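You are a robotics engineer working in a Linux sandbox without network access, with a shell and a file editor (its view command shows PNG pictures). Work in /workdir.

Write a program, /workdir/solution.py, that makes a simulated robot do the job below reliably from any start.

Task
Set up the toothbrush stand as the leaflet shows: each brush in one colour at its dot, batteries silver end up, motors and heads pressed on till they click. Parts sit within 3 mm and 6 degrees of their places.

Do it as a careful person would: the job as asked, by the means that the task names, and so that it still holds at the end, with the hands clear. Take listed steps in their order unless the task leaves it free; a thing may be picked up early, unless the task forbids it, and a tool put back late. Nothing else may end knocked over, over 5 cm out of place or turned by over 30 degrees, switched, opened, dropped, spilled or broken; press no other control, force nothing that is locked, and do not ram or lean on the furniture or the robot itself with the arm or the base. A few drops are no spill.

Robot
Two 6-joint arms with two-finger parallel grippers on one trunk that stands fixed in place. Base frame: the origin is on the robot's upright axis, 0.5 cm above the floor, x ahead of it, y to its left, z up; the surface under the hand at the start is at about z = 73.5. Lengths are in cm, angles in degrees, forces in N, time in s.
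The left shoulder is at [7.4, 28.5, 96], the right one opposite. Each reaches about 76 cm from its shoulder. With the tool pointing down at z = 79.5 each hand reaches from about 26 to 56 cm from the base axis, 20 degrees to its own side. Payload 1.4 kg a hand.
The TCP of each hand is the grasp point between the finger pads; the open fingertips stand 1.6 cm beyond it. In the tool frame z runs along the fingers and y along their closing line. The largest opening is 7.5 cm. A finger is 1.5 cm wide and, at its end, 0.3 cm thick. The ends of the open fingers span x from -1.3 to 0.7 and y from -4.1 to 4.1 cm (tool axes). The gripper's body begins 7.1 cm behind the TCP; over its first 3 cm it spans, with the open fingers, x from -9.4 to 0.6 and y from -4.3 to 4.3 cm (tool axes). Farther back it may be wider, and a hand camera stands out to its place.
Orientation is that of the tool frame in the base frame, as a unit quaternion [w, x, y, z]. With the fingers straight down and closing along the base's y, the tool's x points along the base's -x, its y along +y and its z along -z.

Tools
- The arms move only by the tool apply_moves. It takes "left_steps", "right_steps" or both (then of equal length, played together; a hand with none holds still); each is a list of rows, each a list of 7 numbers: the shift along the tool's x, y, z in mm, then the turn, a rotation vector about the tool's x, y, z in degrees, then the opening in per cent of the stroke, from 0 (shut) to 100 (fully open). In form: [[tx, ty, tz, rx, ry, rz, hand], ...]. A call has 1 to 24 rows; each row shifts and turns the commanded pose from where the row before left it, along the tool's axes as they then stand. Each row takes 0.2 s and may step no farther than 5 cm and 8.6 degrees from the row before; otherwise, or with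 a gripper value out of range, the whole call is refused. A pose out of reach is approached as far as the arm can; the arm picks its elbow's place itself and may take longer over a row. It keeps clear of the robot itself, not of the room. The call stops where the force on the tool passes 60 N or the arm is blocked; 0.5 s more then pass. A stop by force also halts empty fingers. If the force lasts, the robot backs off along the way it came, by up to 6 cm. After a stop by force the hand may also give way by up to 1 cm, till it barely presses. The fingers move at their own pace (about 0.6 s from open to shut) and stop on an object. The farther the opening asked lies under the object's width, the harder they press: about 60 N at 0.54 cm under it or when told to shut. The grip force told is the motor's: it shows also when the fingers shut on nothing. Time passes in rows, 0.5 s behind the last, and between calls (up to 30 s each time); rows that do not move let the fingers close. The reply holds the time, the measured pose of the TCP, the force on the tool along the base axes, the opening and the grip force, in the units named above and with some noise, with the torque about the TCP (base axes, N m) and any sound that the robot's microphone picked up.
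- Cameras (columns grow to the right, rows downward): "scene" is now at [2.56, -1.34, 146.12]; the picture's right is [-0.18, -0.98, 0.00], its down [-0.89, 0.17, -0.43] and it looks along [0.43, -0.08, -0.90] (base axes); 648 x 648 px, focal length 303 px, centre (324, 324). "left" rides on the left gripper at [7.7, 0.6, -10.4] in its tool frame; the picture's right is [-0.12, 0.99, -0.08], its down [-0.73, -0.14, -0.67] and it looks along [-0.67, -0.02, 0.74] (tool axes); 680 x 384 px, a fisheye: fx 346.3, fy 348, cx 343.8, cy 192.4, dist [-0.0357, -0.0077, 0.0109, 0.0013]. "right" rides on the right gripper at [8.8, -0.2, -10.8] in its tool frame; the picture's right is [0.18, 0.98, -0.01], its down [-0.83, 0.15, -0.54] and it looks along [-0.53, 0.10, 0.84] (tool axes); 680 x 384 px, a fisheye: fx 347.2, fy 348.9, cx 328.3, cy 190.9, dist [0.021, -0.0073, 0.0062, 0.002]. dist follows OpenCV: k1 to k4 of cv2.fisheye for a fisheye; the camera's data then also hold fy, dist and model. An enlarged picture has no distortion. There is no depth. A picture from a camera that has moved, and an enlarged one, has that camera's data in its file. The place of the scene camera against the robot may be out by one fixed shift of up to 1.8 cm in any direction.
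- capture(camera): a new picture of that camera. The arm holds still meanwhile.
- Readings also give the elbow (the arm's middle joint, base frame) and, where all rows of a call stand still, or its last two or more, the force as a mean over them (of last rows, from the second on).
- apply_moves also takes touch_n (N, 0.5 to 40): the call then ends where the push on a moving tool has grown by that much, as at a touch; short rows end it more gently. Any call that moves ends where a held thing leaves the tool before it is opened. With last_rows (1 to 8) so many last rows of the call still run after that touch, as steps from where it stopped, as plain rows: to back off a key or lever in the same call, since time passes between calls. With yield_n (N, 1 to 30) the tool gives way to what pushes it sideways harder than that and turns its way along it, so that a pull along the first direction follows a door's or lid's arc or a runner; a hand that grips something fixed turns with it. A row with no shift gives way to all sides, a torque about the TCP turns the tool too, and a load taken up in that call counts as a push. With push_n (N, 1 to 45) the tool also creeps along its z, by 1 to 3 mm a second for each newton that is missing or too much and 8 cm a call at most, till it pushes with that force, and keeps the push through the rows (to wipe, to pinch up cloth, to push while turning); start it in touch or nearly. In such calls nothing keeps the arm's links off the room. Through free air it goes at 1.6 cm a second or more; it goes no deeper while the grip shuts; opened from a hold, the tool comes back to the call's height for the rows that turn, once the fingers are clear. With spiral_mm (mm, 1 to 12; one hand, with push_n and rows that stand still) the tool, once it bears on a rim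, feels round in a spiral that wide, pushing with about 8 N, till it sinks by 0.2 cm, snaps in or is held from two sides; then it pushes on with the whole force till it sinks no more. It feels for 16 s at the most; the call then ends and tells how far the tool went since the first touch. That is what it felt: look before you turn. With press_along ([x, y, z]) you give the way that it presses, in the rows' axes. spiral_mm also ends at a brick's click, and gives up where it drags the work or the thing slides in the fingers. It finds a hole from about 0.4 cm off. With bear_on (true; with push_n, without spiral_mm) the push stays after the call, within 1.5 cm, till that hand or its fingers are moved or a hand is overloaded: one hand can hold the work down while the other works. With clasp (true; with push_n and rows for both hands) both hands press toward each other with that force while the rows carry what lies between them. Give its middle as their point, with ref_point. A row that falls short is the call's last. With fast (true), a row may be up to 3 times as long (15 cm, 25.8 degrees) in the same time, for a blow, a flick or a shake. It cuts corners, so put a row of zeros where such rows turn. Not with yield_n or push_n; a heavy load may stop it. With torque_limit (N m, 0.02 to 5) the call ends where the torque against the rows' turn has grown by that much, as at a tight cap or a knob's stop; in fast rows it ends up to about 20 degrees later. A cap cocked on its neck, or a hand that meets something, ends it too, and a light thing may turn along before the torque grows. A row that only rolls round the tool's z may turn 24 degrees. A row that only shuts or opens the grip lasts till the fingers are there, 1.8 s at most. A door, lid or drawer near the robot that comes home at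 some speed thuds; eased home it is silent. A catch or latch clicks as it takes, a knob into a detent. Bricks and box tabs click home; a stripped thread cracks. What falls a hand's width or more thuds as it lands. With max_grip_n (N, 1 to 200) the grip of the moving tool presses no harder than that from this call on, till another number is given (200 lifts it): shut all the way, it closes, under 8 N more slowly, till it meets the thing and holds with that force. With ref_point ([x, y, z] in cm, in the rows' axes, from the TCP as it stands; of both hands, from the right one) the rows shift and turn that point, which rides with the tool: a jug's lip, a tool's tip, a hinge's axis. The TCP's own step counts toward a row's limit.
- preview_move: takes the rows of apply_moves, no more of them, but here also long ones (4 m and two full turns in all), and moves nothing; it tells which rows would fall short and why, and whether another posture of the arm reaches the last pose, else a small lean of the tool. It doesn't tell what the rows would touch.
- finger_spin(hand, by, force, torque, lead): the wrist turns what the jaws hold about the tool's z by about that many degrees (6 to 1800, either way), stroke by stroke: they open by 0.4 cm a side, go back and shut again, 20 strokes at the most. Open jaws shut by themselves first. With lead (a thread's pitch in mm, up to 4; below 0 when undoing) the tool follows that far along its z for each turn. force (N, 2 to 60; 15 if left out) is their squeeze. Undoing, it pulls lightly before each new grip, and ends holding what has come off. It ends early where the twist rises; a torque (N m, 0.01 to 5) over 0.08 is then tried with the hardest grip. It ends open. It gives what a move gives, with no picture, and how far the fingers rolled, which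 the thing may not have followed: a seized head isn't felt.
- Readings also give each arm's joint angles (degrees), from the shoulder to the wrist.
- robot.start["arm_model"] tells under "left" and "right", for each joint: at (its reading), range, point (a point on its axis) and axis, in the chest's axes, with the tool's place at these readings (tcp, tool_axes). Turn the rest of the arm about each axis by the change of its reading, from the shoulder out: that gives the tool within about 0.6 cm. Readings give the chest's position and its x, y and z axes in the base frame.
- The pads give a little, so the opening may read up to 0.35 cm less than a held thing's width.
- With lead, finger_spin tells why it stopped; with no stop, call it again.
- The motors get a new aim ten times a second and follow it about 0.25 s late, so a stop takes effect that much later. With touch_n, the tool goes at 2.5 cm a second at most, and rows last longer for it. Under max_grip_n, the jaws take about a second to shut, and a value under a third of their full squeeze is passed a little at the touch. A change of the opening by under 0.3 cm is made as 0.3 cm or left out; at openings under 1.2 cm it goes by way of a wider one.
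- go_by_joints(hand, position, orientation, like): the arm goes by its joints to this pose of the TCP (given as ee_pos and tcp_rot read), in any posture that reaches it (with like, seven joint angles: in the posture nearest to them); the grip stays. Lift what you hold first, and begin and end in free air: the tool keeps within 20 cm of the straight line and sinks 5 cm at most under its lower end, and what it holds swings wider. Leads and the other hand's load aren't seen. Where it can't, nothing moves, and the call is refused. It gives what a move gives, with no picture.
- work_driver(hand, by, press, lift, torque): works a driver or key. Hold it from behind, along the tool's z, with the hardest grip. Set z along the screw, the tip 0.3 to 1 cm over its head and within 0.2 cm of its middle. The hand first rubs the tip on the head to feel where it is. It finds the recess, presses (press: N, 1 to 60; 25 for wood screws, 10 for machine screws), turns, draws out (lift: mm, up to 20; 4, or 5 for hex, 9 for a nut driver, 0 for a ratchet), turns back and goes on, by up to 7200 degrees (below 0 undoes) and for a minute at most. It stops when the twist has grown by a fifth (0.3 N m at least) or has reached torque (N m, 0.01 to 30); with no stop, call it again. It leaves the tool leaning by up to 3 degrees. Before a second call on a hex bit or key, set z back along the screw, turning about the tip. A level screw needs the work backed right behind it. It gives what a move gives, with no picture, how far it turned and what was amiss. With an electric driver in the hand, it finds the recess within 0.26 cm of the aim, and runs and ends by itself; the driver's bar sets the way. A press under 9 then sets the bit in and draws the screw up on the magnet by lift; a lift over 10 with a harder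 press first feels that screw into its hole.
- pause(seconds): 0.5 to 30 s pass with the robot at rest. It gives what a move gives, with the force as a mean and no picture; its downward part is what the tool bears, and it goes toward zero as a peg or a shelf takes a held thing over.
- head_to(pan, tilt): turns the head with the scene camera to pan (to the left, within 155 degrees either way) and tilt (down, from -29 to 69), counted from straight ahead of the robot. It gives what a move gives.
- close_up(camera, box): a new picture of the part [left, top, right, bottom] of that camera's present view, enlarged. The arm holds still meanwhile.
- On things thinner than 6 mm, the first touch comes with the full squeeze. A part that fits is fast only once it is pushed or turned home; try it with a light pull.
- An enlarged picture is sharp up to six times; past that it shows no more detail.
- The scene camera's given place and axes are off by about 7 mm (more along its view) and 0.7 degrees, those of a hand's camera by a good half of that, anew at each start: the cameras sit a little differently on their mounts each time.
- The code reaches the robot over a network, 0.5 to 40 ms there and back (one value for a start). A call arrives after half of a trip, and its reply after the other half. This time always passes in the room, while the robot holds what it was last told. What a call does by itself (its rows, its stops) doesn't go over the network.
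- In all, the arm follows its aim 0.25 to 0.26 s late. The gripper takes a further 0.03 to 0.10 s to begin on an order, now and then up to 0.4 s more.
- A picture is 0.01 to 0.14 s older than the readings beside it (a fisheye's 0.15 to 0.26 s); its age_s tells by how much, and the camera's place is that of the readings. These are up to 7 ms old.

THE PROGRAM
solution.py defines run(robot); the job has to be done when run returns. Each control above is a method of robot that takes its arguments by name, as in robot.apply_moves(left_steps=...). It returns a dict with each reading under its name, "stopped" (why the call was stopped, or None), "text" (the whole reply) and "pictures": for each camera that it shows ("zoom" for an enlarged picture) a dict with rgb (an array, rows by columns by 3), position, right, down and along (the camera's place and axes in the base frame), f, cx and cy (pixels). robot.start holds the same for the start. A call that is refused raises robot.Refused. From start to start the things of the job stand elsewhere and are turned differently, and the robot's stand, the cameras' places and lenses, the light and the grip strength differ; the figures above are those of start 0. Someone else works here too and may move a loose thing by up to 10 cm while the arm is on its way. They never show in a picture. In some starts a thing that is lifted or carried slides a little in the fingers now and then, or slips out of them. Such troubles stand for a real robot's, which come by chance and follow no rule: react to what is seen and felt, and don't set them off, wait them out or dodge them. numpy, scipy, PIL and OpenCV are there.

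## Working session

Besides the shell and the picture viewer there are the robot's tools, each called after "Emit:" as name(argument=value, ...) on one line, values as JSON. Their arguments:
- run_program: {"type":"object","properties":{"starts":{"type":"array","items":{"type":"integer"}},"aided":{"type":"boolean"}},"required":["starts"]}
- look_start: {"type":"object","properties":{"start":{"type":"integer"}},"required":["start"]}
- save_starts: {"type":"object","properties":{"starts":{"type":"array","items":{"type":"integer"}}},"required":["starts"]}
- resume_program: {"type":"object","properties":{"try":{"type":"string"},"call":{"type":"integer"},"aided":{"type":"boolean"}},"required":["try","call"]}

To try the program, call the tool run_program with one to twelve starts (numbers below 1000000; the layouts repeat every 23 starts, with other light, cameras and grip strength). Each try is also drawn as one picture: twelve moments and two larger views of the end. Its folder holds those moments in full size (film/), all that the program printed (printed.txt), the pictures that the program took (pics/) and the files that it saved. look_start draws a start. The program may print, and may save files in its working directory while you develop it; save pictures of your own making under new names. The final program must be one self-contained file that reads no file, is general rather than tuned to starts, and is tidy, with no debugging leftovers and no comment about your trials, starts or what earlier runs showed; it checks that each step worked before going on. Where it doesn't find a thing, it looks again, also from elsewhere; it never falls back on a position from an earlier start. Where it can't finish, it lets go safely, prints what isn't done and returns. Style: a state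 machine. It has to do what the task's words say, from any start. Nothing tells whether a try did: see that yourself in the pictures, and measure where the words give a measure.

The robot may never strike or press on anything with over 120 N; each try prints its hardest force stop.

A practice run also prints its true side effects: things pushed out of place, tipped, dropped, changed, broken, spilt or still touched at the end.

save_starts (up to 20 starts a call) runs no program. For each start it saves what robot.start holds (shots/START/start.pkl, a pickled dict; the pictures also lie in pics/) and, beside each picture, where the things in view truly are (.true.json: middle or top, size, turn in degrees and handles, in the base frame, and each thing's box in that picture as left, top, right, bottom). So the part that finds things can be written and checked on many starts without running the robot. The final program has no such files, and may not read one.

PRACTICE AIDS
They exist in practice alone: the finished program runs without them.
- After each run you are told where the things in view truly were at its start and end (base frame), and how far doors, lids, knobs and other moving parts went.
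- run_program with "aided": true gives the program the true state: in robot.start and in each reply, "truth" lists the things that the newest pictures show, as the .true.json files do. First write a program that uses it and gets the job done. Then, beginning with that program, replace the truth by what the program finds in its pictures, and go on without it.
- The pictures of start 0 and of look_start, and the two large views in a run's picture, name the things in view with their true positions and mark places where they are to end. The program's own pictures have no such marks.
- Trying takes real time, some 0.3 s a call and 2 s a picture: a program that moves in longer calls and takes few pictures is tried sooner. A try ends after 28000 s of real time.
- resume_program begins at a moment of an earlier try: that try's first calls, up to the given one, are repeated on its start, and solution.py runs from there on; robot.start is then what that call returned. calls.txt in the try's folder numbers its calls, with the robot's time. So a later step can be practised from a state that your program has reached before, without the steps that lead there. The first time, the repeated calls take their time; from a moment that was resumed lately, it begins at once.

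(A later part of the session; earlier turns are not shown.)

```bash
cd /workdir && cat src/h_plan.py src/i_track.py src/z_dbg.py
```

```text
# ---------------------------------------------------------------- planning

PINCHES = ((-0.4, 0.3, 0), (-0.3, 0.7, 0.15), (-0.1, 1.1, 0.5))    # tool x and z of a part's grip point, and a cost
HOVER = 5.0
REGRASP_COST = 3.5


class World:
    """All that is known to be on the table."""

    def __init__(self, stand):
        self.stand, self.leaflet, self.holder = stand, None, []
        self.parts = [Part(kind, colour) for colour, kinds in KINDS_OF.items() for kind in kinds
                      for _ in range(3 if kind is BATTERY else 1)]
        self.marks = []     # points where the table has been seen to bear something

    @property
    def table(self):
        return self.stand.pose[2, 3]

    def standing(self, but=None):
        """The parts whose places are known, and that no hand holds."""
        return [p for p in self.parts if p.state not in ("missing", "held") and p is not but]

    def column(self, socket):
        """The parts that have been put on one socket, from the bottom up."""
        return sorted((p for p in self.parts if p.socket == socket and p.state in ("placed", "home")),
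                      key=lambda p: p.kind.seat)

    def sockets_for(self, part):
        if part.kind is BATTERY:
            return [i for i in range(3) if [p.kind for p in self.column(i)] == [HANDLE]]
        if part.colour not in COLOURS:
            return [3 if part.kind is BEAKER else 4]
        socket = self.stand.colours.index(part.colour)
        below = [p for p in self.column(socket) if p.state == "home"]
        return [socket] if len(below) == (HANDLE, BATTERY, MOTOR, HEAD).index(part.kind) else []

    def home(self, part, socket):
        """The part's pose once it is home."""
        foot = self.stand.point([RINGS[socket][0], ROW_Y, part.kind.seat])
        for below in self.column(socket):
            if below.kind is not BATTERY and below is not part:
                foot = below.point((part.kind.seat - below.kind.seat) * UP)
        return frame(self.stand.pose[:3, :3], foot)

    def space(self, other=None, but=None):
        stand, space = self.stand, Space(self.table, other)
        space.box(stand.pose, stand.scale * np.array([30, 9.5, PLATE_TOP]))
        for x, _, outer, top in RINGS:
            space.cylinder(frame(p=stand.point([x, ROW_Y, 0])), stand.scale * outer, stand.scale * top)
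        for part in self.standing(but):
            space.part(part)
        for spot in self.holder:
            space.cylinder(frame(p=[*spot[:2], self.table]), 4, 2.2)
        if self.leaflet is not None:
            space.box(self.leaflet @ frame(about(1, LEAFLET_LEAN)) @ frame(p=[8, 0, 0]), (16, LEAFLET_WIDTH + 3, 37))
        low, high = np.min([*self.marks, (0, -38)], 0)[1] - 6, np.max([*self.marks, (0, 38)], 0)[1] + 6
        space.sides = low, high
        return space

    def spots(self, part):
        """Places on the table with room to set the part down, spread over the middle."""
        grid = np.array(list(itertools.product(range(24, 62, 2), range(-42, 43, 2))), float)
        inside = (np.c_[grid, np.ones(len(grid))] @ ConvexHull(self.marks).equations.T).max(1) < -1
        points = np.c_[grid, np.full(len(grid), self.table + 1)]
        room = self.space(but=part).distances(points, np.full(len(grid), 7.0)) + 7
        for spot in self.holder:
            room = np.minimum(room, np.linalg.norm(grid - spot[:2], axis=1) - 9)
        chosen = []
        for i in np.argsort(np.abs(grid[:, 1]) / 12 - room):
            if inside[i] and room[i] > 3 + part.kind.radius and all(norm(grid[i] - c) > 7 for c in chosen):
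                chosen.append(grid[i])
        return [np.r_[c, self.table] for c in chosen[:20]]


@dataclass
class Grasps:
    """Ways to hold a part. Those of one group are the same hold, since the part looks the same from them."""
    tool: np.ndarray    # the tool's poses in the part's axes
    pinch: np.ndarray   # the grip points in the tool's axes
    width: np.ndarray
    cost: np.ndarray
    group: np.ndarray

    @classmethod
    def every(cls, part):
        kind, rows, groups = part.kind, [], {}
        for (height, width, cost, spins), (x, z, price), angle in itertools.product(kind.grips, PINCHES, range(-135, 136, 5)):
            centre = part.scale * np.array([0, -0.35 if kind is HEAD and 0 in spins else 0, height])
            spins = np.array(spins or range(0, 360, 10))
            for spin, tool in zip(spins, frame(leaning(spins * DEG, angle * DEG), centre) @ frame(p=[-x, 0, -z])):
                group = groups.setdefault((height, z, angle, spin % kind.period if kind.period else 0), len(groups))
                rows.append((tool, (x, 0, z), part.scale * width, cost + price + abs(angle - 8) / 30, group))
        return cls(*map(np.array, zip(*rows)))

    @classmethod
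    def like(cls, part, hold, pinch, width):
        turns = frame(about(2, np.arange(0, 360, part.kind.period or 5) * DEG))
        n = len(turns)
        return cls(turns @ inv(hold), np.tile(pinch, (n, 1)), np.full(n, width), np.zeros(n), np.zeros(n, int))

    def rate(self, arm, space, pose, lift, fine=False):
        """What it costs an arm to hold the part at a pose, and to rise from there, for each grasp."""
        T = pose @ self.tool
        q, room = arm.kin.inverse(T)
        room = np.minimum(room, arm.kin.inverse(shifted(T, lift * UP))[1] + 2 * DEG)
        ok = np.flatnonzero((room > 3 * DEG) & (np.abs(T[:, 2, 1]) < 0.4) & (np.abs(q[:, 0]) < 125 * DEG) & (T[:, 2, 2] < 0.1))
        costs, stretch = np.full(len(T), np.inf), (36 if fine else 24) * DEG / np.maximum(q[:, 2] - arm.kin.bend, DEG)
        for width in np.unique(self.width[ok]):
            i = ok[self.width[ok] == width]
            solids, floor, beyond = space.clearances(arm, q[i], min(width + 1.0, FULL_OPENING))
            cost = (0.5 / np.maximum(solids, 0.05) + 0.12 / np.maximum(floor, 0.02) + (7 * DEG / room[i]) ** 2
                    + 0.4 * np.maximum(beyond, 0) + 0.6 * q[i, 4] ** 2 + 0.08 * q[i, 5] ** 2 + stretch[i] ** 3)
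            costs[i] = np.where((solids > 0.1) & (floor > 0.08), cost, np.inf)
        return costs

    def best(self, costs):
        """For each grasp the least cost in its group."""
        least = np.full(self.group.max() + 1, np.inf)
        np.minimum.at(least, self.group, costs)
        return least[self.group]


@dataclass
class Transfer:
    """One arm takes a part and sets it down: at its place on the stand if socket is given, else on the table."""
    cost: float
    part: Part
    arm: Arm
    grasp: np.ndarray       # the tool in the part's axes, when it takes the part
    pinch: np.ndarray
    width: float
    goal: np.ndarray        # the part's pose when it is set down
    socket: object
    pecks: int = 0


def plan_transfer(world, part, arms, last=None):
    """The next leg of the cheapest way to bring the part home, or None. A leg that is under way is given as last."""
    every = Grasps.every(part)
    space = world.space(but=part)
    if part.state == "held":
        first = Grasps.like(part, last.arm.hold, last.pinch, last.width)
        takes = {last.arm: first.cost}
    else:
        first = every
        takes = {arm: first.rate(arm, space, part.pose, HOVER) + first.cost for arm in arms}
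        if last:
            moved = np.linalg.norm((part.pose @ first.tool - last.arm.pose)[:, :3, :3], axis=(1, 2))
            takes[last.arm] -= 0.8 * np.exp(-(moved / 0.3) ** 2)

    def leg(pose, socket, lift, then):
        best = None
        for arm, take in takes.items():
            if np.isfinite(take.min() + then):
                put = first.rate(arm, space, pose, lift, socket is not None and part.state != "placed")
                costs = take + (put if part.state == "placed" else first.best(put)) + then
                i = costs.argmin()
                j = i if part.state == "placed" else np.where(first.group == first.group[i], put, np.inf).argmin()
                if costs[i] < (best.cost if best else np.inf):
                    goal = pose @ first.tool[j] @ inv(first.tool[i])
                    best = Transfer(costs[i], part, arm, first.tool[i], first.pinch[i], first.width[i], goal, socket)
        return [best] if best else []

    sockets = [part.socket] if part.state == "placed" else world.sockets_for(part)
    homes = {s: shifted(world.home(part, s), part.scale * part.kind.drop * UP) for s in sockets}
    lift = part.kind.entry - part.kind.drop + 2.5
    options = [t for socket, pose in homes.items() for t in leg(pose, socket, lift, 0)]
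    if homes and part.state != "placed" and min([t.cost for t in options] + [np.inf]) > REGRASP_COST + 2.5:
        puts = {arm: every.cost + every.best(np.min([every.rate(arm, space, pose, lift, True) for pose in homes.values()], 0))
                for arm in arms}
        for spot in world.spots(part):
            poses = [frame(about(2, a * DEG), spot) for a in range(0, part.kind.period or 1, 45)]
            if not part.upright:
                poses += [lying(part, spot + part.scale * part.kind.radius * UP, a * DEG) for a in range(0, 360, 30)]
            for pose in poses:
                then = min((every.rate(arm, space, pose, HOVER) + puts[arm]).min() for arm in arms)
                if then + REGRASP_COST < min([t.cost for t in options] + [np.inf]):
                    options += leg(pose, None, HOVER, then + REGRASP_COST)
    return min(options, key=lambda t: t.cost, default=None)


# ------------------------------------------------ following parts close up

def best_fit(view, part, others, poses, information, reach, keep=2):
    """Fits the part from the most likely of some poses, and leaves it at the best fit. Returns its share of edges."""
    k = max(1, round(0.35 * reach / view.pixel_size(part.middle)))
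    scores, fits = [], []
    for part.pose in poses:
        scores.append(best_shift([Outline(view, part, others, 2.0 * k, 0.8 * k)], k, k)[1] if len(poses) > keep else 0)
    for i in np.argsort(scores)[-keep:]:
        part.pose = poses[i]
        fit = Fit().loosen(part, information(part)).watch(view, [part], others).solve(narrowing(view, part.middle, reach))
        fits.append((fit.share(part), part.pose))
    share, part.pose = max(fits, key=lambda found: found[0])
    return share


def colour_overlap(view, part, slack):
    return Patch(view, part.colour, part.point(part.kind.patch * UP), 2.1 * part.kind.length).lay(part, slack)


def track_loose(view, part, others, slack=12):
    """Fits a part that rests on the table to a view, near where it was. Tells whether it is there."""
    before, others = part.pose, [*view.screens, *others]
    overlap = colour_overlap(view, part, slack)
    turns = range(0, part.kind.period or 1, 12) if slack > 6 else [0]
    poses = [part.pose @ frame(about(2, wrap(a * DEG * 360 / (part.kind.period or 360)) * (part.kind.period or 360) / 360)) for a in turns]
    share = best_fit(view, part, others, poses, lambda p: resting(p, 0.5, 0.2), 0.4, 3)
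    log('loose', part, overlap, share, difference(part.pose, before) / np.repeat([1, DEG], 3)); show(view, [part], others)  #DBG
    if overlap < 0.3 or share < 0.45:
        part.pose = before
    return part.pose is not before


def pivoting(part, point, information):
    """The leeway of a part's pose, given that of its point."""
    A = np.eye(6)
    A[:3, 3:] = np.cross(np.eye(3), point - part.pose[:3, 3]).T
    return A.T @ information @ A


def track_held(view, pinch, others):
    """Finds how the part sits in the fingers of the hand that took the view. Tells whether it is there."""
    arm, tool, others = view.arm, view.tool, [*view.screens, *others]
    part, point = arm.held, apply(tool, pinch)

    def give(p):
        return pivoting(p, point, leeway([0.2, 0.06, 0.2], [1, 4, 1], tool[:3, :3]))

    share = best_fit(view, part, others, [tool @ arm.hold], give, 0.3)
    if share < 0.7:
        slips = [frame(about(1, a * DEG), pinch) @ frame(p=d * arm.hold[:3, 2] - pinch)
                 for a in range(-36, 37, 6) for d in np.arange(-2.4, 2.5, 0.4)]
        share = best_fit(view, part, others, [part.pose] + [tool @ slip @ arm.hold for slip in slips], give, 0.5, 6)
    hold = inv(tool) @ part.pose
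    log('held', part, share, difference(hold, arm.hold) / np.repeat([1, DEG], 3)); show(view, [part], others)  #DBG
    if share > 0.4:
        arm.hold = hold
    part.pose = tool @ arm.hold
    return share > 0.4


def track_stand(view, stand, mounted, others, reach):
    """Sets the pose of a hand's view, and of the hand, by the stand and the parts on it. Tells whether that worked."""
    given, bodies, others = view.pose, [stand, *mounted], [*view.screens, *others]
    middle = view.on_level(view.size / 2, stand.pose[2, 3] + 4)
    middle = view.eye + unit(middle - view.eye) * min(norm(middle - view.eye), 25)
    pixels = reach / view.pixel_size(middle)
    if reach > 0.4:
        aim_view(view, bodies, others, pixels, math.ceil(pixels / 10))
    fit = Fit().loosen(view, leeway(0.4 * reach, 1.0 * reach), given).watch(view, bodies, others)
    good, count = sum(fit.solve(narrowing(view, middle, min(reach, 0.5))).support.values())
    log('stand', good, count, difference(view.pose, given) / np.repeat([1, DEG], 3)); show(view, bodies, others)  #DBG
    if good < max(40, 0.4 * count):
        view.pose = given
        return False
    view.adopt()
    return True


def track_column(view, column, others):
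    """Shifts the parts on one socket, which have some play in it, to where a view shows them."""
    given = view.pose
    fit = Fit().loosen(view, leeway([0.1, 0.1, 1e-3], 1e-3)).watch(view, column, [*view.screens, *others])
    fit.solve(narrowing(view, column[-1].middle, 0.15, 3))
    log('column', given[:2, 3] - view.eye[:2], *[fit.share(p) for p in column])  #DBG
    for part in column:
        part.pose = shifted(part.pose, given[:3, 3] - view.eye)
    view.pose = given


import pickle, time
np.set_printoptions(precision=2, suppress=True, linewidth=200)
DBG = dict(n=0, file=None, t0=time.time())


def log(*a):
    if DBG['file'] is None:
        DBG['file'] = open('log.txt', 'w')
    print('[%d]' % DBG['n'], *[('%.2f' % x if isinstance(x, float) else x) for x in a], file=DBG['file'], flush=True)


class Recorder:
    def __init__(s, robot):
        s.r, s.start, s.Refused = robot, robot.start, robot.Refused
        s.f = None if getattr(robot, '__dict__', {}).get('replay') else open('rec.pkl', 'wb')
        DBG['rec'] = s
        s.rec('start', {}, robot.start)

    def rec(s, name, k, r):
        if s.f:
            d = None if r is None else dict(r, pictures={c: {a: b for a, b in p.items() if a != 'rgb'} for c, p in r['pictures'].items()})
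            pickle.dump(dict(n=DBG['n'], name=name, k=k, r=d), s.f); s.f.flush()

    def __getattr__(s, name):
        def call(**k):
            DBG['n'] += 1
            try: r = getattr(s.r, name)(**k)
            except s.Refused as e:
                log('REFUSED', name, str(e)[:200]); s.rec(name, k, None); raise
            s.rec(name, k, r)
            extra = [l for l in r['text'].split('\n') if l and not l.startswith(('left_', 'right_', 'time_s', 'chest', 'head pan')) and 'joints allow' not in l]
            if name not in ('capture', 'close_up') and (extra or r['stopped']): log('REPLY', r['stopped'], extra)
            return r
        return call


class JobPickler(pickle.Pickler):
    def persistent_id(s, o):
        if isinstance(o, Recorder): return 'robot'
        if s.light and isinstance(o, np.ndarray) and o.dtype == np.uint8: return o.shape
        if isinstance(o, Kind): return o.name.upper()
        if isinstance(o, type) and globals().get(o.__name__) is o and o.__name__ not in ('Rotation', 'ConvexHull'): return o.__name__

    def reducer_override(s, o):
        if isinstance(o, View):
            d = dict(o.__dict__, levels={}, paints=None, open=None, dark=None)
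            return (object.__new__, (type(o),), d)
        if type(o).__name__ in globals() and globals()[type(o).__name__] is type(o):
            return (object.__new__, (type(o),), dict(o.__dict__))
        return NotImplemented


class JobUnpickler(pickle.Unpickler):
    def persistent_load(s, k):
        return np.zeros(k, np.uint8) if isinstance(k, tuple) else s.robot if k == 'robot' else globals()[k]


def checkpoint(job, last=False):
    import os
    os.makedirs('ck', exist_ok=True)
    name = 'job.pkl' if last else 'ck/ck_%d.pkl' % DBG['n']
    if last or not os.path.exists(name):
        with open(name, 'wb') as f:
            p = JobPickler(f, 4); p.light = not last; p.dump(job)


def restore(path, robot=None):
    with open(path, 'rb') as f:
        u = JobUnpickler(f); u.robot = robot
        return u.load()


RESUME = None
STOP = None


def show(view, bodies, others):
    import os
    os.makedirs('ov', exist_ok=True)
    im = view.__dict__.get('drawn')
    if im is None: im = view.rgb[:, :, ::-1].copy()
    for b in bodies:
        o = Outline(view, b, [x for x in (*bodies, *others) if x is not b], 7)
        for u in view.project(o.P): cv2.circle(im, tuple(int(x) for x in np.round(u * 16)), 18, (255, 0, 255) if len(bodies) == 1 else (0, 255, 255), -1, cv2.LINE_AA, 4)
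    view.drawn = im
    cv2.imwrite('ov/%d.jpg' % DBG['n'], im)


def snap(arm, picture):
    d = norm((arm.reading @ arm.mount)[:3, 3] - picture['position'])
    if d > 0.04: log('moved before picture', d)
    job = DBG.get('job')
    if job and job.world and not job.views:
        with open('ck/v_%d.pkl' % DBG['n'], 'wb') as f:
            p = JobPickler(f, 4); p.light = True; p.dump(job)


def trace(job):
    DBG['job'] = job
    t = max(a.reply['time_s'] for a in job.arms)
    log('==', job.state.name, job.leg.part if job.leg else '', 't=%.0f real=%.0f' % (t, time.time() - DBG['t0']))
    if job.world and not job.views: checkpoint(job)
    if STOP and STOP(job): raise Halt()


class Halt(BaseException): pass


def debug_run(robot):
    import traceback
    robot = Recorder(robot)
    job = restore(RESUME, robot) if RESUME else Job(robot)
    if RESUME: DBG['n'] = int(RESUME.split('ck_')[1].split('.')[0])
    try: job.run()
    except Halt: log('HALT')
    except Exception: log(traceback.format_exc()); print(traceback.format_exc()[-400:])
```

```bash
cd /workdir && cat src/b_vision.py
```

```text
# ------------------------------------------------------------------ shapes

PAINT = {"table": (140, 140, 140), "red": (190, 40, 38), "green": (48, 135, 52), "blue": (42, 90, 180),
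         "yellow": (205, 155, 28), "teal": (32, 145, 135), "white": (225, 225, 220),
         "silver": (185, 185, 185), "black": (42, 42, 42), "robot": (62, 62, 62), "grey": (125, 125, 128),
         "steel": (140, 140, 140)}
PAINT_ID = {name: i for i, name in enumerate(PAINT)}
LINEAR = ((np.arange(256) / 255) ** 2.2).astype(np.float32)


def tone(light):
    """Log colour, in which brightness and colour cast only add a constant."""
    return np.log(light + 0.004) / 2.2


PAINT_LOG = tone(LINEAR[np.array(list(PAINT.values()))])
PAINT_LIGHT = PAINT_LOG.mean(1)
PAINT_HUE = PAINT_LOG - PAINT_LIGHT[:, None]


def oval(a, b, h, count=16):
    phi = np.arange(count) * 2 * math.pi / count
    return np.stack([a * np.cos(phi), b * np.sin(phi), h + 0 * phi], 1)


class Lathe:
    """A surface of revolution. The profile runs (radius, height, paint) with the material on its left."""

    def __init__(self, profile, at=None):
        self.at = np.eye(4) if at is None else at
        self.back = inv(self.at)
        self.pts = np.array([p[:2] for p in profile], float)
        self.paint = np.array([PAINT_ID[p[2]] for p in profile[:-1]])
        run = np.diff(self.pts, axis=0)
        self.length = np.linalg.norm(run, axis=1)
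        self.run = run / self.length[:, None]
        self.normal = np.stack([self.run[:, 1], -self.run[:, 0]], 1)
        low, high = self.pts[:, 1].min(), self.pts[:, 1].max()
        self.middle = apply(self.at, [0, 0, (low + high) / 2])
        self.reach = math.hypot(self.pts[:, 0].max(), (high - low) / 2)
        self.lumps = [(apply(self.at, np.vstack([oval(a[0], *a), oval(b[0], *b)])), paint)
                      for a, b, paint in zip(self.pts, self.pts[1:], self.paint) if b[1] > a[1] + 0.2]

    def edges(self, eye, step):
        """Points and tangents on the lines that an eye would see as edges, hidden or not."""
        e = apply(self.back, eye)
        rho, toward = math.hypot(e[0], e[1]), math.atan2(e[1], e[0])
        points, tangents = [np.zeros((0, 3))], [np.zeros((0, 3))]
        last = len(self.paint) - 1
        for i, (r, h) in enumerate(self.pts):
            if r < 1e-3:
                continue
            count = max(8, 4 * round(math.pi * r / step / 2))
            phi = toward + (np.arange(count) + 0.5) * 2 * math.pi / count
            a, b = max(i - 1, 0), min(i, last)
            fa, fb = (n[0] * (rho * np.cos(phi - toward) - r) + n[1] * (e[2] - h) > 0
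                      for n in self.normal[[a, b]])
            sharp = self.paint[a] != self.paint[b] or self.normal[a] @ self.run[b] < -0.8 or last == 0
            phi = phi[(fa | fb) if sharp else (fa != fb)]
            points.append(np.stack([r * np.cos(phi), r * np.sin(phi), h + 0 * phi], 1))
            tangents.append(np.stack([-np.sin(phi), np.cos(phi), 0 * phi], 1))
        for (r, h), n, run, length in zip(self.pts, self.normal, self.run, self.length):
            count = round(length / step)
            if abs(n[0]) * rho < 1e-3 or count == 0:
                continue
            c = (r - n[1] * (e[2] - h) / n[0]) / rho
            if abs(c) < 0.98 and n[0] > 0:
                t = (np.arange(count)[:, None] + 0.5) * length / count
                for phi in (toward + math.acos(c), toward - math.acos(c)):
                    way = run[0] * heading(phi) + run[1] * UP
                    points.append(r * heading(phi) + h * UP + t * way)
                    tangents.append(np.tile(way, (count, 1)))
        return apply(self.at, np.vstack(points)), np.vstack(tangents) @ self.at[:3, :3].T

    def cast(self, eye, rays):
        """Distance, paint and surface normal where each ray first meets the surface."""
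        e, d = apply(self.back, eye), rays @ self.at[:3, :3]
        nr, nh = self.normal.T
        r0, h0 = self.pts[:-1].T
        k = nr * r0 + nh * (h0 - e[2])
        dd, ed, dz = (d[:, :2] ** 2).sum(1)[:, None], (d[:, :2] @ e[:2])[:, None], d[:, 2:]
        ee = e[:2] @ e[:2]
        a = nr * nr * dd - (nh * dz) ** 2
        b = nr * nr * ed + k * nh * dz
        disc = b * b - a * (nr * nr * ee - k * k)
        root = np.sqrt(np.maximum(disc, 0))
        a = np.where(np.abs(a) < 1e-12, 1e-12, a)
        best = np.full(a.shape, np.inf)
        for t in ((-b - root) / a, (-b + root) / a):
            dr = np.sqrt(np.maximum(ee + t * (2 * ed + t * dd), 0)) - r0
            dh = e[2] + t * dz - h0
            along = dr * self.run[:, 0] + dh * self.run[:, 1]
            ok = (t > 0) & (along >= 0) & (along <= self.length) & (np.abs(dr * nr + dh * nh) < 1e-4)
            best = np.where(ok & (t < best), t, best)
        which = best.argmin(1)
        t = best[np.arange(len(d)), which]
        out = unit(e[:2] + np.where(np.isfinite(t), t, 0)[:, None] * d[:, :2])
        return t, self.paint[which], np.c_[out * nr[which, None], nh[which]] @ self.at[:3, :3].T


class Hull:
    """A convex solid of one paint."""

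    def __init__(self, points, paint, creases=False):
        self.pts = np.array(points, float)
        hull = ConvexHull(self.pts)
        self.planes, self.paint = hull.equations, PAINT_ID[paint]
        pairs = [(f, g, *np.delete(hull.simplices[f], k)) for f in range(len(self.planes))
                 for k, g in enumerate(hull.neighbors[f]) if f < g]
        self.pairs = np.array(pairs)
        bend = (self.planes[self.pairs[:, 0], :3] * self.planes[self.pairs[:, 1], :3]).sum(1)
        self.sharp = (bend < 0.6) & creases
        self.middle = (self.pts.min(0) + self.pts.max(0)) / 2
        self.reach = np.linalg.norm(self.pts - self.middle, axis=1).max()
        self.lumps = [(self.pts, self.paint)]

    def edges(self, eye, step):
        front = self.planes[:, :3] @ eye + self.planes[:, 3] > 0
        fa, fb = front[self.pairs[:, 0]], front[self.pairs[:, 1]]
        points, tangents = [np.zeros((0, 3))], [np.zeros((0, 3))]
        for i, j in self.pairs[(fa != fb) | (fa & self.sharp), 2:]:
            run = self.pts[j] - self.pts[i]
            count = round(norm(run) / step + 0.2)
            points.append(self.pts[i] + (np.arange(count)[:, None] + 0.5) / max(count, 1) * run)
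            tangents.append(np.tile(unit(run), (count, 1)))
        return np.vstack(points), np.vstack(tangents)

    def cast(self, eye, rays):
        slope = rays @ self.planes[:, :3].T
        slope = np.where(np.abs(slope) < 1e-12, 1e-12, slope)
        t = -(self.planes[:, :3] @ eye + self.planes[:, 3]) / slope
        enter = np.where(slope < 0, t, -np.inf)
        which = enter.argmax(1)
        near, far = enter.max(1), np.where(slope > 0, t, np.inf).min(1)
        return (np.where((near < far) & (near > 0), near, np.inf), np.full(len(rays), self.paint),
                self.planes[which, :3])


class Body:
    """Shapes at a pose, at some scale."""

    def __init__(self, shapes, pose, scale=1.0):
        self.shapes, self.pose, self.scale = shapes, pose, scale

    def point(self, local):
        return apply(self.pose, np.asarray(local, float) * self.scale)

    def local(self, P):
        return apply(inv(self.pose), P) / self.scale

    def edges(self, eye, step):
        found = [s.edges(self.local(eye), step / self.scale) for s in self.shapes]
        return self.point(np.vstack([f[0] for f in found])), np.vstack([f[1] for f in found]) @ self.pose[:3, :3].T


def cast(bodies, eye, rays):
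    """For each ray: distance, paint, upward part of the normal and index of the body that it meets."""
    depth = np.full(len(rays), np.inf)
    paint, level, owner = np.zeros(len(rays), int), np.ones(len(rays)), np.full(len(rays), -1)
    for k, body in enumerate(bodies):
        e, d = body.local(eye), rays @ body.pose[:3, :3]
        for shape in body.shapes:
            m = shape.middle - e
            near = np.flatnonzero(m @ m - np.maximum(d @ m, 0) ** 2 < shape.reach ** 2)
            if len(near):
                t, p, n = shape.cast(e, d[near])
                first = t * body.scale < depth[near]
                i = near[first]
                depth[i], paint[i], owner[i] = t[first] * body.scale, p[first], k
                level[i] = n[first] @ body.pose[2, :3]
    return depth, paint, level, owner


# ---------------------------------------------------------------- pictures

def camera_pose(picture):
    u, _, vt = np.linalg.svd(np.array([picture["right"], picture["down"], picture["along"]]).T)
    return frame(u @ vt, picture["position"])


class View:
    """A picture with its lens and the best known pose of its camera."""

    def __init__(self, picture, pose=None):
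        self.rgb = picture["rgb"]
        self.size = np.array(self.rgb.shape[1::-1])
        self.f = np.array([picture["f"], picture.get("fy", picture["f"])], float)
        self.centre = np.array([picture["cx"], picture["cy"]]) - 0.5
        self.dist = picture.get("dist") if picture.get("model") == "fisheye" else None
        self.pose = camera_pose(picture) if pose is None else pose
        self.levels, self.robot = {}, []
        self.paints = self.open = self.dark = None

    @property
    def eye(self):
        return self.pose[:3, 3]

    @property
    def screens(self):
        """The bodies of the robot that stood in the picture."""
        return self.robot

    def bent(self, theta):
        k, t = self.dist, theta * theta
        return theta * (1 + t * (k[0] + t * (k[1] + t * (k[2] + t * k[3]))))

    def project(self, P):
        c = (np.asarray(P, float) - self.eye) @ self.pose[:3, :3]
        if self.dist is None:
            return c[..., :2] / np.maximum(c[..., 2:], 1e-3) * self.f + self.centre
        r = np.maximum(np.linalg.norm(c[..., :2], axis=-1, keepdims=True), 1e-9)
        return c[..., :2] / r * self.bent(np.arctan2(r, c[..., 2:])) * self.f + self.centre

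    def rays(self, uv):
        m = (np.asarray(uv, float) - self.centre) / self.f
        if self.dist is None:
            return unit(np.concatenate([m, np.ones_like(m[..., :1])], -1)) @ self.pose[:3, :3].T
        r = np.maximum(np.linalg.norm(m, axis=-1, keepdims=True), 1e-9)
        table = np.linspace(0, 1.4, 400)
        theta = np.interp(r, self.bent(table), table)
        return np.concatenate([m / r * np.sin(theta), np.cos(theta)], -1) @ self.pose[:3, :3].T

    def on_level(self, uv, z):
        d = self.rays(uv)
        return self.eye + d * (z - self.eye[2]) / np.minimum(d[..., 2:], -1e-3)

    def inside(self, uv, margin=0):
        return ((uv >= margin) & (uv <= self.size - 1 - margin)).all(-1)

    def pixel_size(self, P):
        """The length that one pixel covers at the point P."""
        side = unit(np.cross(P - self.eye, self.pose[:3, 1]))
        return 0.01 / max(norm(self.project(P + 0.01 * side) - self.project(P)), 1e-6)

    def level(self, k):
        """The smoothed picture in linear light at 1/k of its size."""
        if k not in self.levels:
            image = LINEAR[self.rgb]
            if k > 1:
                h, w = image.shape[0] // k, image.shape[1] // k
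                image = cv2.resize(image[:h * k, :w * k], (w, h), interpolation=cv2.INTER_AREA)
            self.levels[k] = cv2.GaussianBlur(image, (0, 0), 0.8 if k == 1 else 0.6)
        return self.levels[k]

    def sample(self, uv, k=1):
        at = ((uv + 0.5) / k - 0.5).astype(np.float32)
        flat = at.reshape(len(at), -1, 2)
        got = cv2.remap(self.level(k), flat, None, cv2.INTER_LINEAR, borderMode=cv2.BORDER_REPLICATE)
        return got.reshape(*uv.shape[:-1], 3)


class Outline:
    """The edges of one body that a view should show, each with the step in colour expected across it."""

    def __init__(self, view, body, others=(), spacing=6.0, side=1.5, clear=5.0):
        self.view, self.body = view, body
        pixel = view.pixel_size(body.point(body.shapes[0].middle))
        P, T = body.edges(view.eye, spacing * pixel)
        index = np.flatnonzero(view.inside(view.project(P), 3))
        P, T = P[index], T[index]
        uv = view.project(P)
        t = unit(view.project(P + 0.01 * T) - uv)
        n = np.stack([-t[:, 1], t[:, 0]], 1)
        steps = np.array([side, -side, clear, -clear])[:, None, None]
        rays = np.vstack([unit(P - view.eye), view.rays(uv + steps * n).reshape(-1, 3)])
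        depth, paint, level, owner = (a.reshape(5, -1) for a in cast([body, *others], view.eye, rays))
        away = np.linalg.norm(P - view.eye, axis=1)
        seen = (depth[0] > away - 0.06) & ~((owner[1:] > 0) & (depth[1:] < away - 0.15)).any(0)
        seen &= (owner[1:3] == 0).any(0)
        hue = PAINT_HUE[paint[1]] - PAINT_HUE[paint[2]]
        shade = PAINT_LIGHT[paint] + 0.3 * np.maximum(level, 0)
        light = shade[1] - shade[2] + 0.1 * np.clip(np.minimum(depth[2], 1e3) - np.minimum(depth[1], 1e3), -1, 1)
        size = np.linalg.norm(hue, axis=1)
        tinted = size > 0.3
        seen &= tinted | (np.abs(light) > 0.04) | (paint[1] != paint[2])
        probe = np.where(tinted[:, None], hue / np.maximum(size, 0.3)[:, None] ** 2, np.sign(light)[:, None] / 3)
        self.index, self.P, self.normal = index[seen], P[seen], n[seen]
        self.tinted, self.probe = tinted[seen], probe[seen].astype(np.float32)
        self.either = np.where(tinted | (np.abs(light) > 0.5), 0.0, np.where(paint[1] == paint[2], 0.25, 0.7))[seen]
        self.knee = np.where(tinted, 0.3, np.clip(0.2 * np.abs(light), 0.04, 0.2))[seen]
        self.paints = paint[1:3, seen].T

    def likeness(self, step):
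        """How much steps in log colour, of shape (edges, n, 3), look like the expected ones; 1 is a fair likeness."""
        g = np.einsum("ijk,ik->ij", step, self.probe)
        return np.maximum(g, -self.either[:, None] * g) / self.knee[:, None]

    def scores(self, uv, k):
        """The edges' mean strength, 0 to 1, for each of many placements; uv has the shape (edges, placements, 2)."""
        across = 1.2 * k * self.normal[:, None]
        g = self.likeness(tone(self.view.sample(uv + across, k)) - tone(self.view.sample(uv - across, k)))
        return (g * g / (1 + g * g) * self.view.inside(uv)).mean(0)

    def match(self, k, reach):
        """The offsets along each normal to the three likeliest edges within reach pixels, and their strengths.
        Gloss washes a part's colour out toward its rim, so a sharp step of any colour counts for something."""
        count = math.ceil(reach / k * 2) + 10
        offsets = np.arange(-count, count + 1) * k / 2
        line = self.view.project(self.P)[:, None] + offsets[:, None] * self.normal[:, None]
        along = self.normal[:, None, ::-1] * [1.5 * k, -1.5 * k]
        rgb = sum(self.view.sample(line + s * along, k) for s in (-1, 0, 1)) / 3
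        steps, rises = (a[:, 4:] - a[:, :-4] for a in (tone(rgb), rgb))
        step, sizes = steps[:, 6:-6], np.linalg.norm(steps, axis=2) + 1e-6
        size = sizes[:, 6:-6]
        sharp = 1 - sum(np.clip((step * s).sum(2) / size ** 2, 0, 1) for s in (steps[:, :-12], steps[:, 12:])) / 2
        grain = 0.02 + 2 * np.percentile(sizes, 15)
        g = np.maximum(self.likeness(step) * np.minimum(1.3 * sharp, 1), 1.2 * np.tanh((sharp * size / grain) ** 2 / 2))
        power = g * g / (1 + g * g) * (size >= sizes[:, 5:-7]) * (size > sizes[:, 7:-5])
        rows, best = np.arange(len(g))[:, None], np.argsort(-power * np.exp(-0.5 * (offsets[8:-8] / reach) ** 2))[:, :3]
        slope = np.einsum("ijlk,ijk->ijl", rises[rows[..., None], best[..., None] + np.arange(3, 10)], rises[rows, best + 6])
        top = slope[..., 1:-1].argmax(2)
        a, b, c = (slope[rows, range(3), top + i] for i in range(3))
        fine = np.clip((c - a) / np.maximum(2 * (2 * b - a - c), 1e-9), -1, 1)
        return offsets[best + 8] + (top - 2 + fine) * k / 2, power[rows, best]

    def gradient(self):
        """Pixels along each normal for a shift of the edge's point."""
        base = self.view.project(self.P)
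        return np.stack([((self.view.project(self.P + 0.01 * e) - base) * self.normal).sum(1) / 0.01
                         for e in np.eye(3)], 1)


# ----------------------------------------------------------------- fitting

def leeway(shift, turn, axes=None):
    """The information matrix of a pose known to within shift (cm) and turn (degrees) along some axes."""
    sigma = np.r_[np.broadcast_to(shift, 3), np.broadcast_to(turn, 3) * DEG]
    A = np.kron(np.eye(2), np.eye(3) if axes is None else axes)
    return A @ np.diag(sigma ** -2.0) @ A.T


def best_shift(outlines, reach, k):
    """The shift in pixels, within reach, that lays the outlines best on their picture, and its score."""
    ticks = np.arange(-round(reach / k), round(reach / k) + 1) * float(k)
    grid = np.stack(np.meshgrid(ticks, ticks), -1).reshape(-1, 2)
    outlines = [o for o in outlines if len(o.P)]
    if not outlines:
        return np.zeros(2), 0.0
    score = sum(len(o.P) * o.scores(o.view.project(o.P)[:, None] + grid, k) for o in outlines)
    score /= sum(len(o.P) for o in outlines)
    best = (score * (1 - 0.15 * (grid ** 2).sum(1) / reach ** 2)).argmax()
    return grid[best], float(score[best])


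def aim_view(view, bodies, others, reach, k):
    """Turns the view's camera so that the bodies fall on their edges; reach is in pixels."""
    outlines = [Outline(view, b, [o for o in (*bodies, *others) if o is not b], 2.5 * k, 0.8 * k) for b in bodies]
    shift, score = best_shift(outlines, reach, k)
    if score > 0:
        uv = view.project(np.vstack([o.P for o in outlines])).mean(0)
        view.pose = frame(turn_onto(view.rays(uv + shift), view.rays(uv)) @ view.pose[:3, :3], view.eye)
    return score


def aim_body(view, body, others, reach, k):
    """Shifts the body across the line of sight so that it falls on its edges."""
    outline = Outline(view, body, others, 2.0 * k, 0.8 * k)
    shift, score = best_shift([outline], reach, k)
    if score > 0:
        middle = outline.P.mean(0)
        seen = view.eye + view.rays(view.project(middle) + shift) * norm(middle - view.eye)
        body.pose = shifted(body.pose, seen - middle)
    return score


def narrowing(view, point, reach, count=4):
    """Stages (coarseness, reach in pixels) for a fit that starts up to reach (cm) off at a point."""
    pixel = view.pixel_size(point)
    last = 2.0 if pixel > 0.03 else 3.0
    return [(1 if r < 5 else 2, r) for r in np.geomspace(max(reach / pixel, last + 1), last, count)]


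class Fit:
    """Lays bodies on their edges in some views, by moving the bodies and cameras that are set free."""

    def __init__(self):
        self.free, self.pairs = [], []
        self.support, self.cover = {}, None

    def loosen(self, item, information, prior=None):
        self.free.append((item, item.pose.copy() if prior is None else prior, information))
        return self

    def watch(self, view, bodies, others=()):
        for body in bodies:
            self.pairs.append((view, body, [o for o in (*bodies, *others) if o is not body]))
        return self

    def solve(self, stages=((4, 12), (2, 6), (2, 4), (1, 3), (1, 2))):
        slot = {id(item): 6 * i for i, (item, _, _) in enumerate(self.free)}
        for k, reach in stages:
            rows, offsets, powers, spans = [np.zeros((0, 6 * len(self.free)))], [np.zeros((0, 3))], [np.zeros((0, 3))], []
            for view, body, others in self.pairs:
                outline = Outline(view, body, others, spacing=3.0 + 1.5 * k, side=0.7 + 0.6 * k)
                spans.append((body, len(outline.P)))
                if not len(outline.P):
                    continue
                offset, power = outline.match(k, reach)
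                g = outline.gradient()
                J = np.zeros((len(g), 6 * len(self.free)))
                for item, sign in ((body, 1), (view, -1)):
                    if id(item) in slot:
                        J[:, slot[id(item)]:][:, :6] = sign * np.c_[g, np.cross(outline.P - item.pose[:3, 3], g)]
                rows.append(J)
                offsets.append(offset)
                powers.append(power)
            J, offsets, powers = np.vstack(rows), np.vstack(offsets), np.vstack(powers)
            prior = block_diag(*[info for _, _, info in self.free])
            pull = prior @ np.concatenate([difference(at, item.pose) for item, at, _ in self.free])
            x = np.zeros(len(pull))
            for width in np.geomspace(0.7 * reach, 0.5 * k, 6):
                near = (1 + ((offsets - (J @ x)[:, None]) / width) ** 2) ** -1.5
                pick = range(len(J)), (near * powers ** 2).argmax(1)
                offset, power, w = offsets[pick], powers[pick], (near * powers)[pick] / k ** 2
                H = (J.T * w) @ J + prior
                x = np.linalg.solve(H, (J.T * w) @ offset + pull)
            for item, _, _ in self.free:
                item.pose = nudged(item.pose, x[slot[id(item)]:][:6])
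        self.cover = np.linalg.inv(H)
        good = (np.abs(offset - J @ x) < 0.55 * reach) & (power > 0.3)
        self.support, start = {}, 0
        for body, count in spans:
            self.support[id(body)] = self.support.get(id(body), 0) + np.array([good[start:start + count].sum(), count])
            start += count
        return self

    def share(self, body):
        """The share of the body's expected edges that the pictures bear out."""
        good, count = self.support[id(body)]
        return good / max(count, 15)

    def spread(self, item):
        i = 6 * [id(f[0]) for f in self.free].index(id(item))
        return self.cover[i:i + 6, i:i + 6]
```

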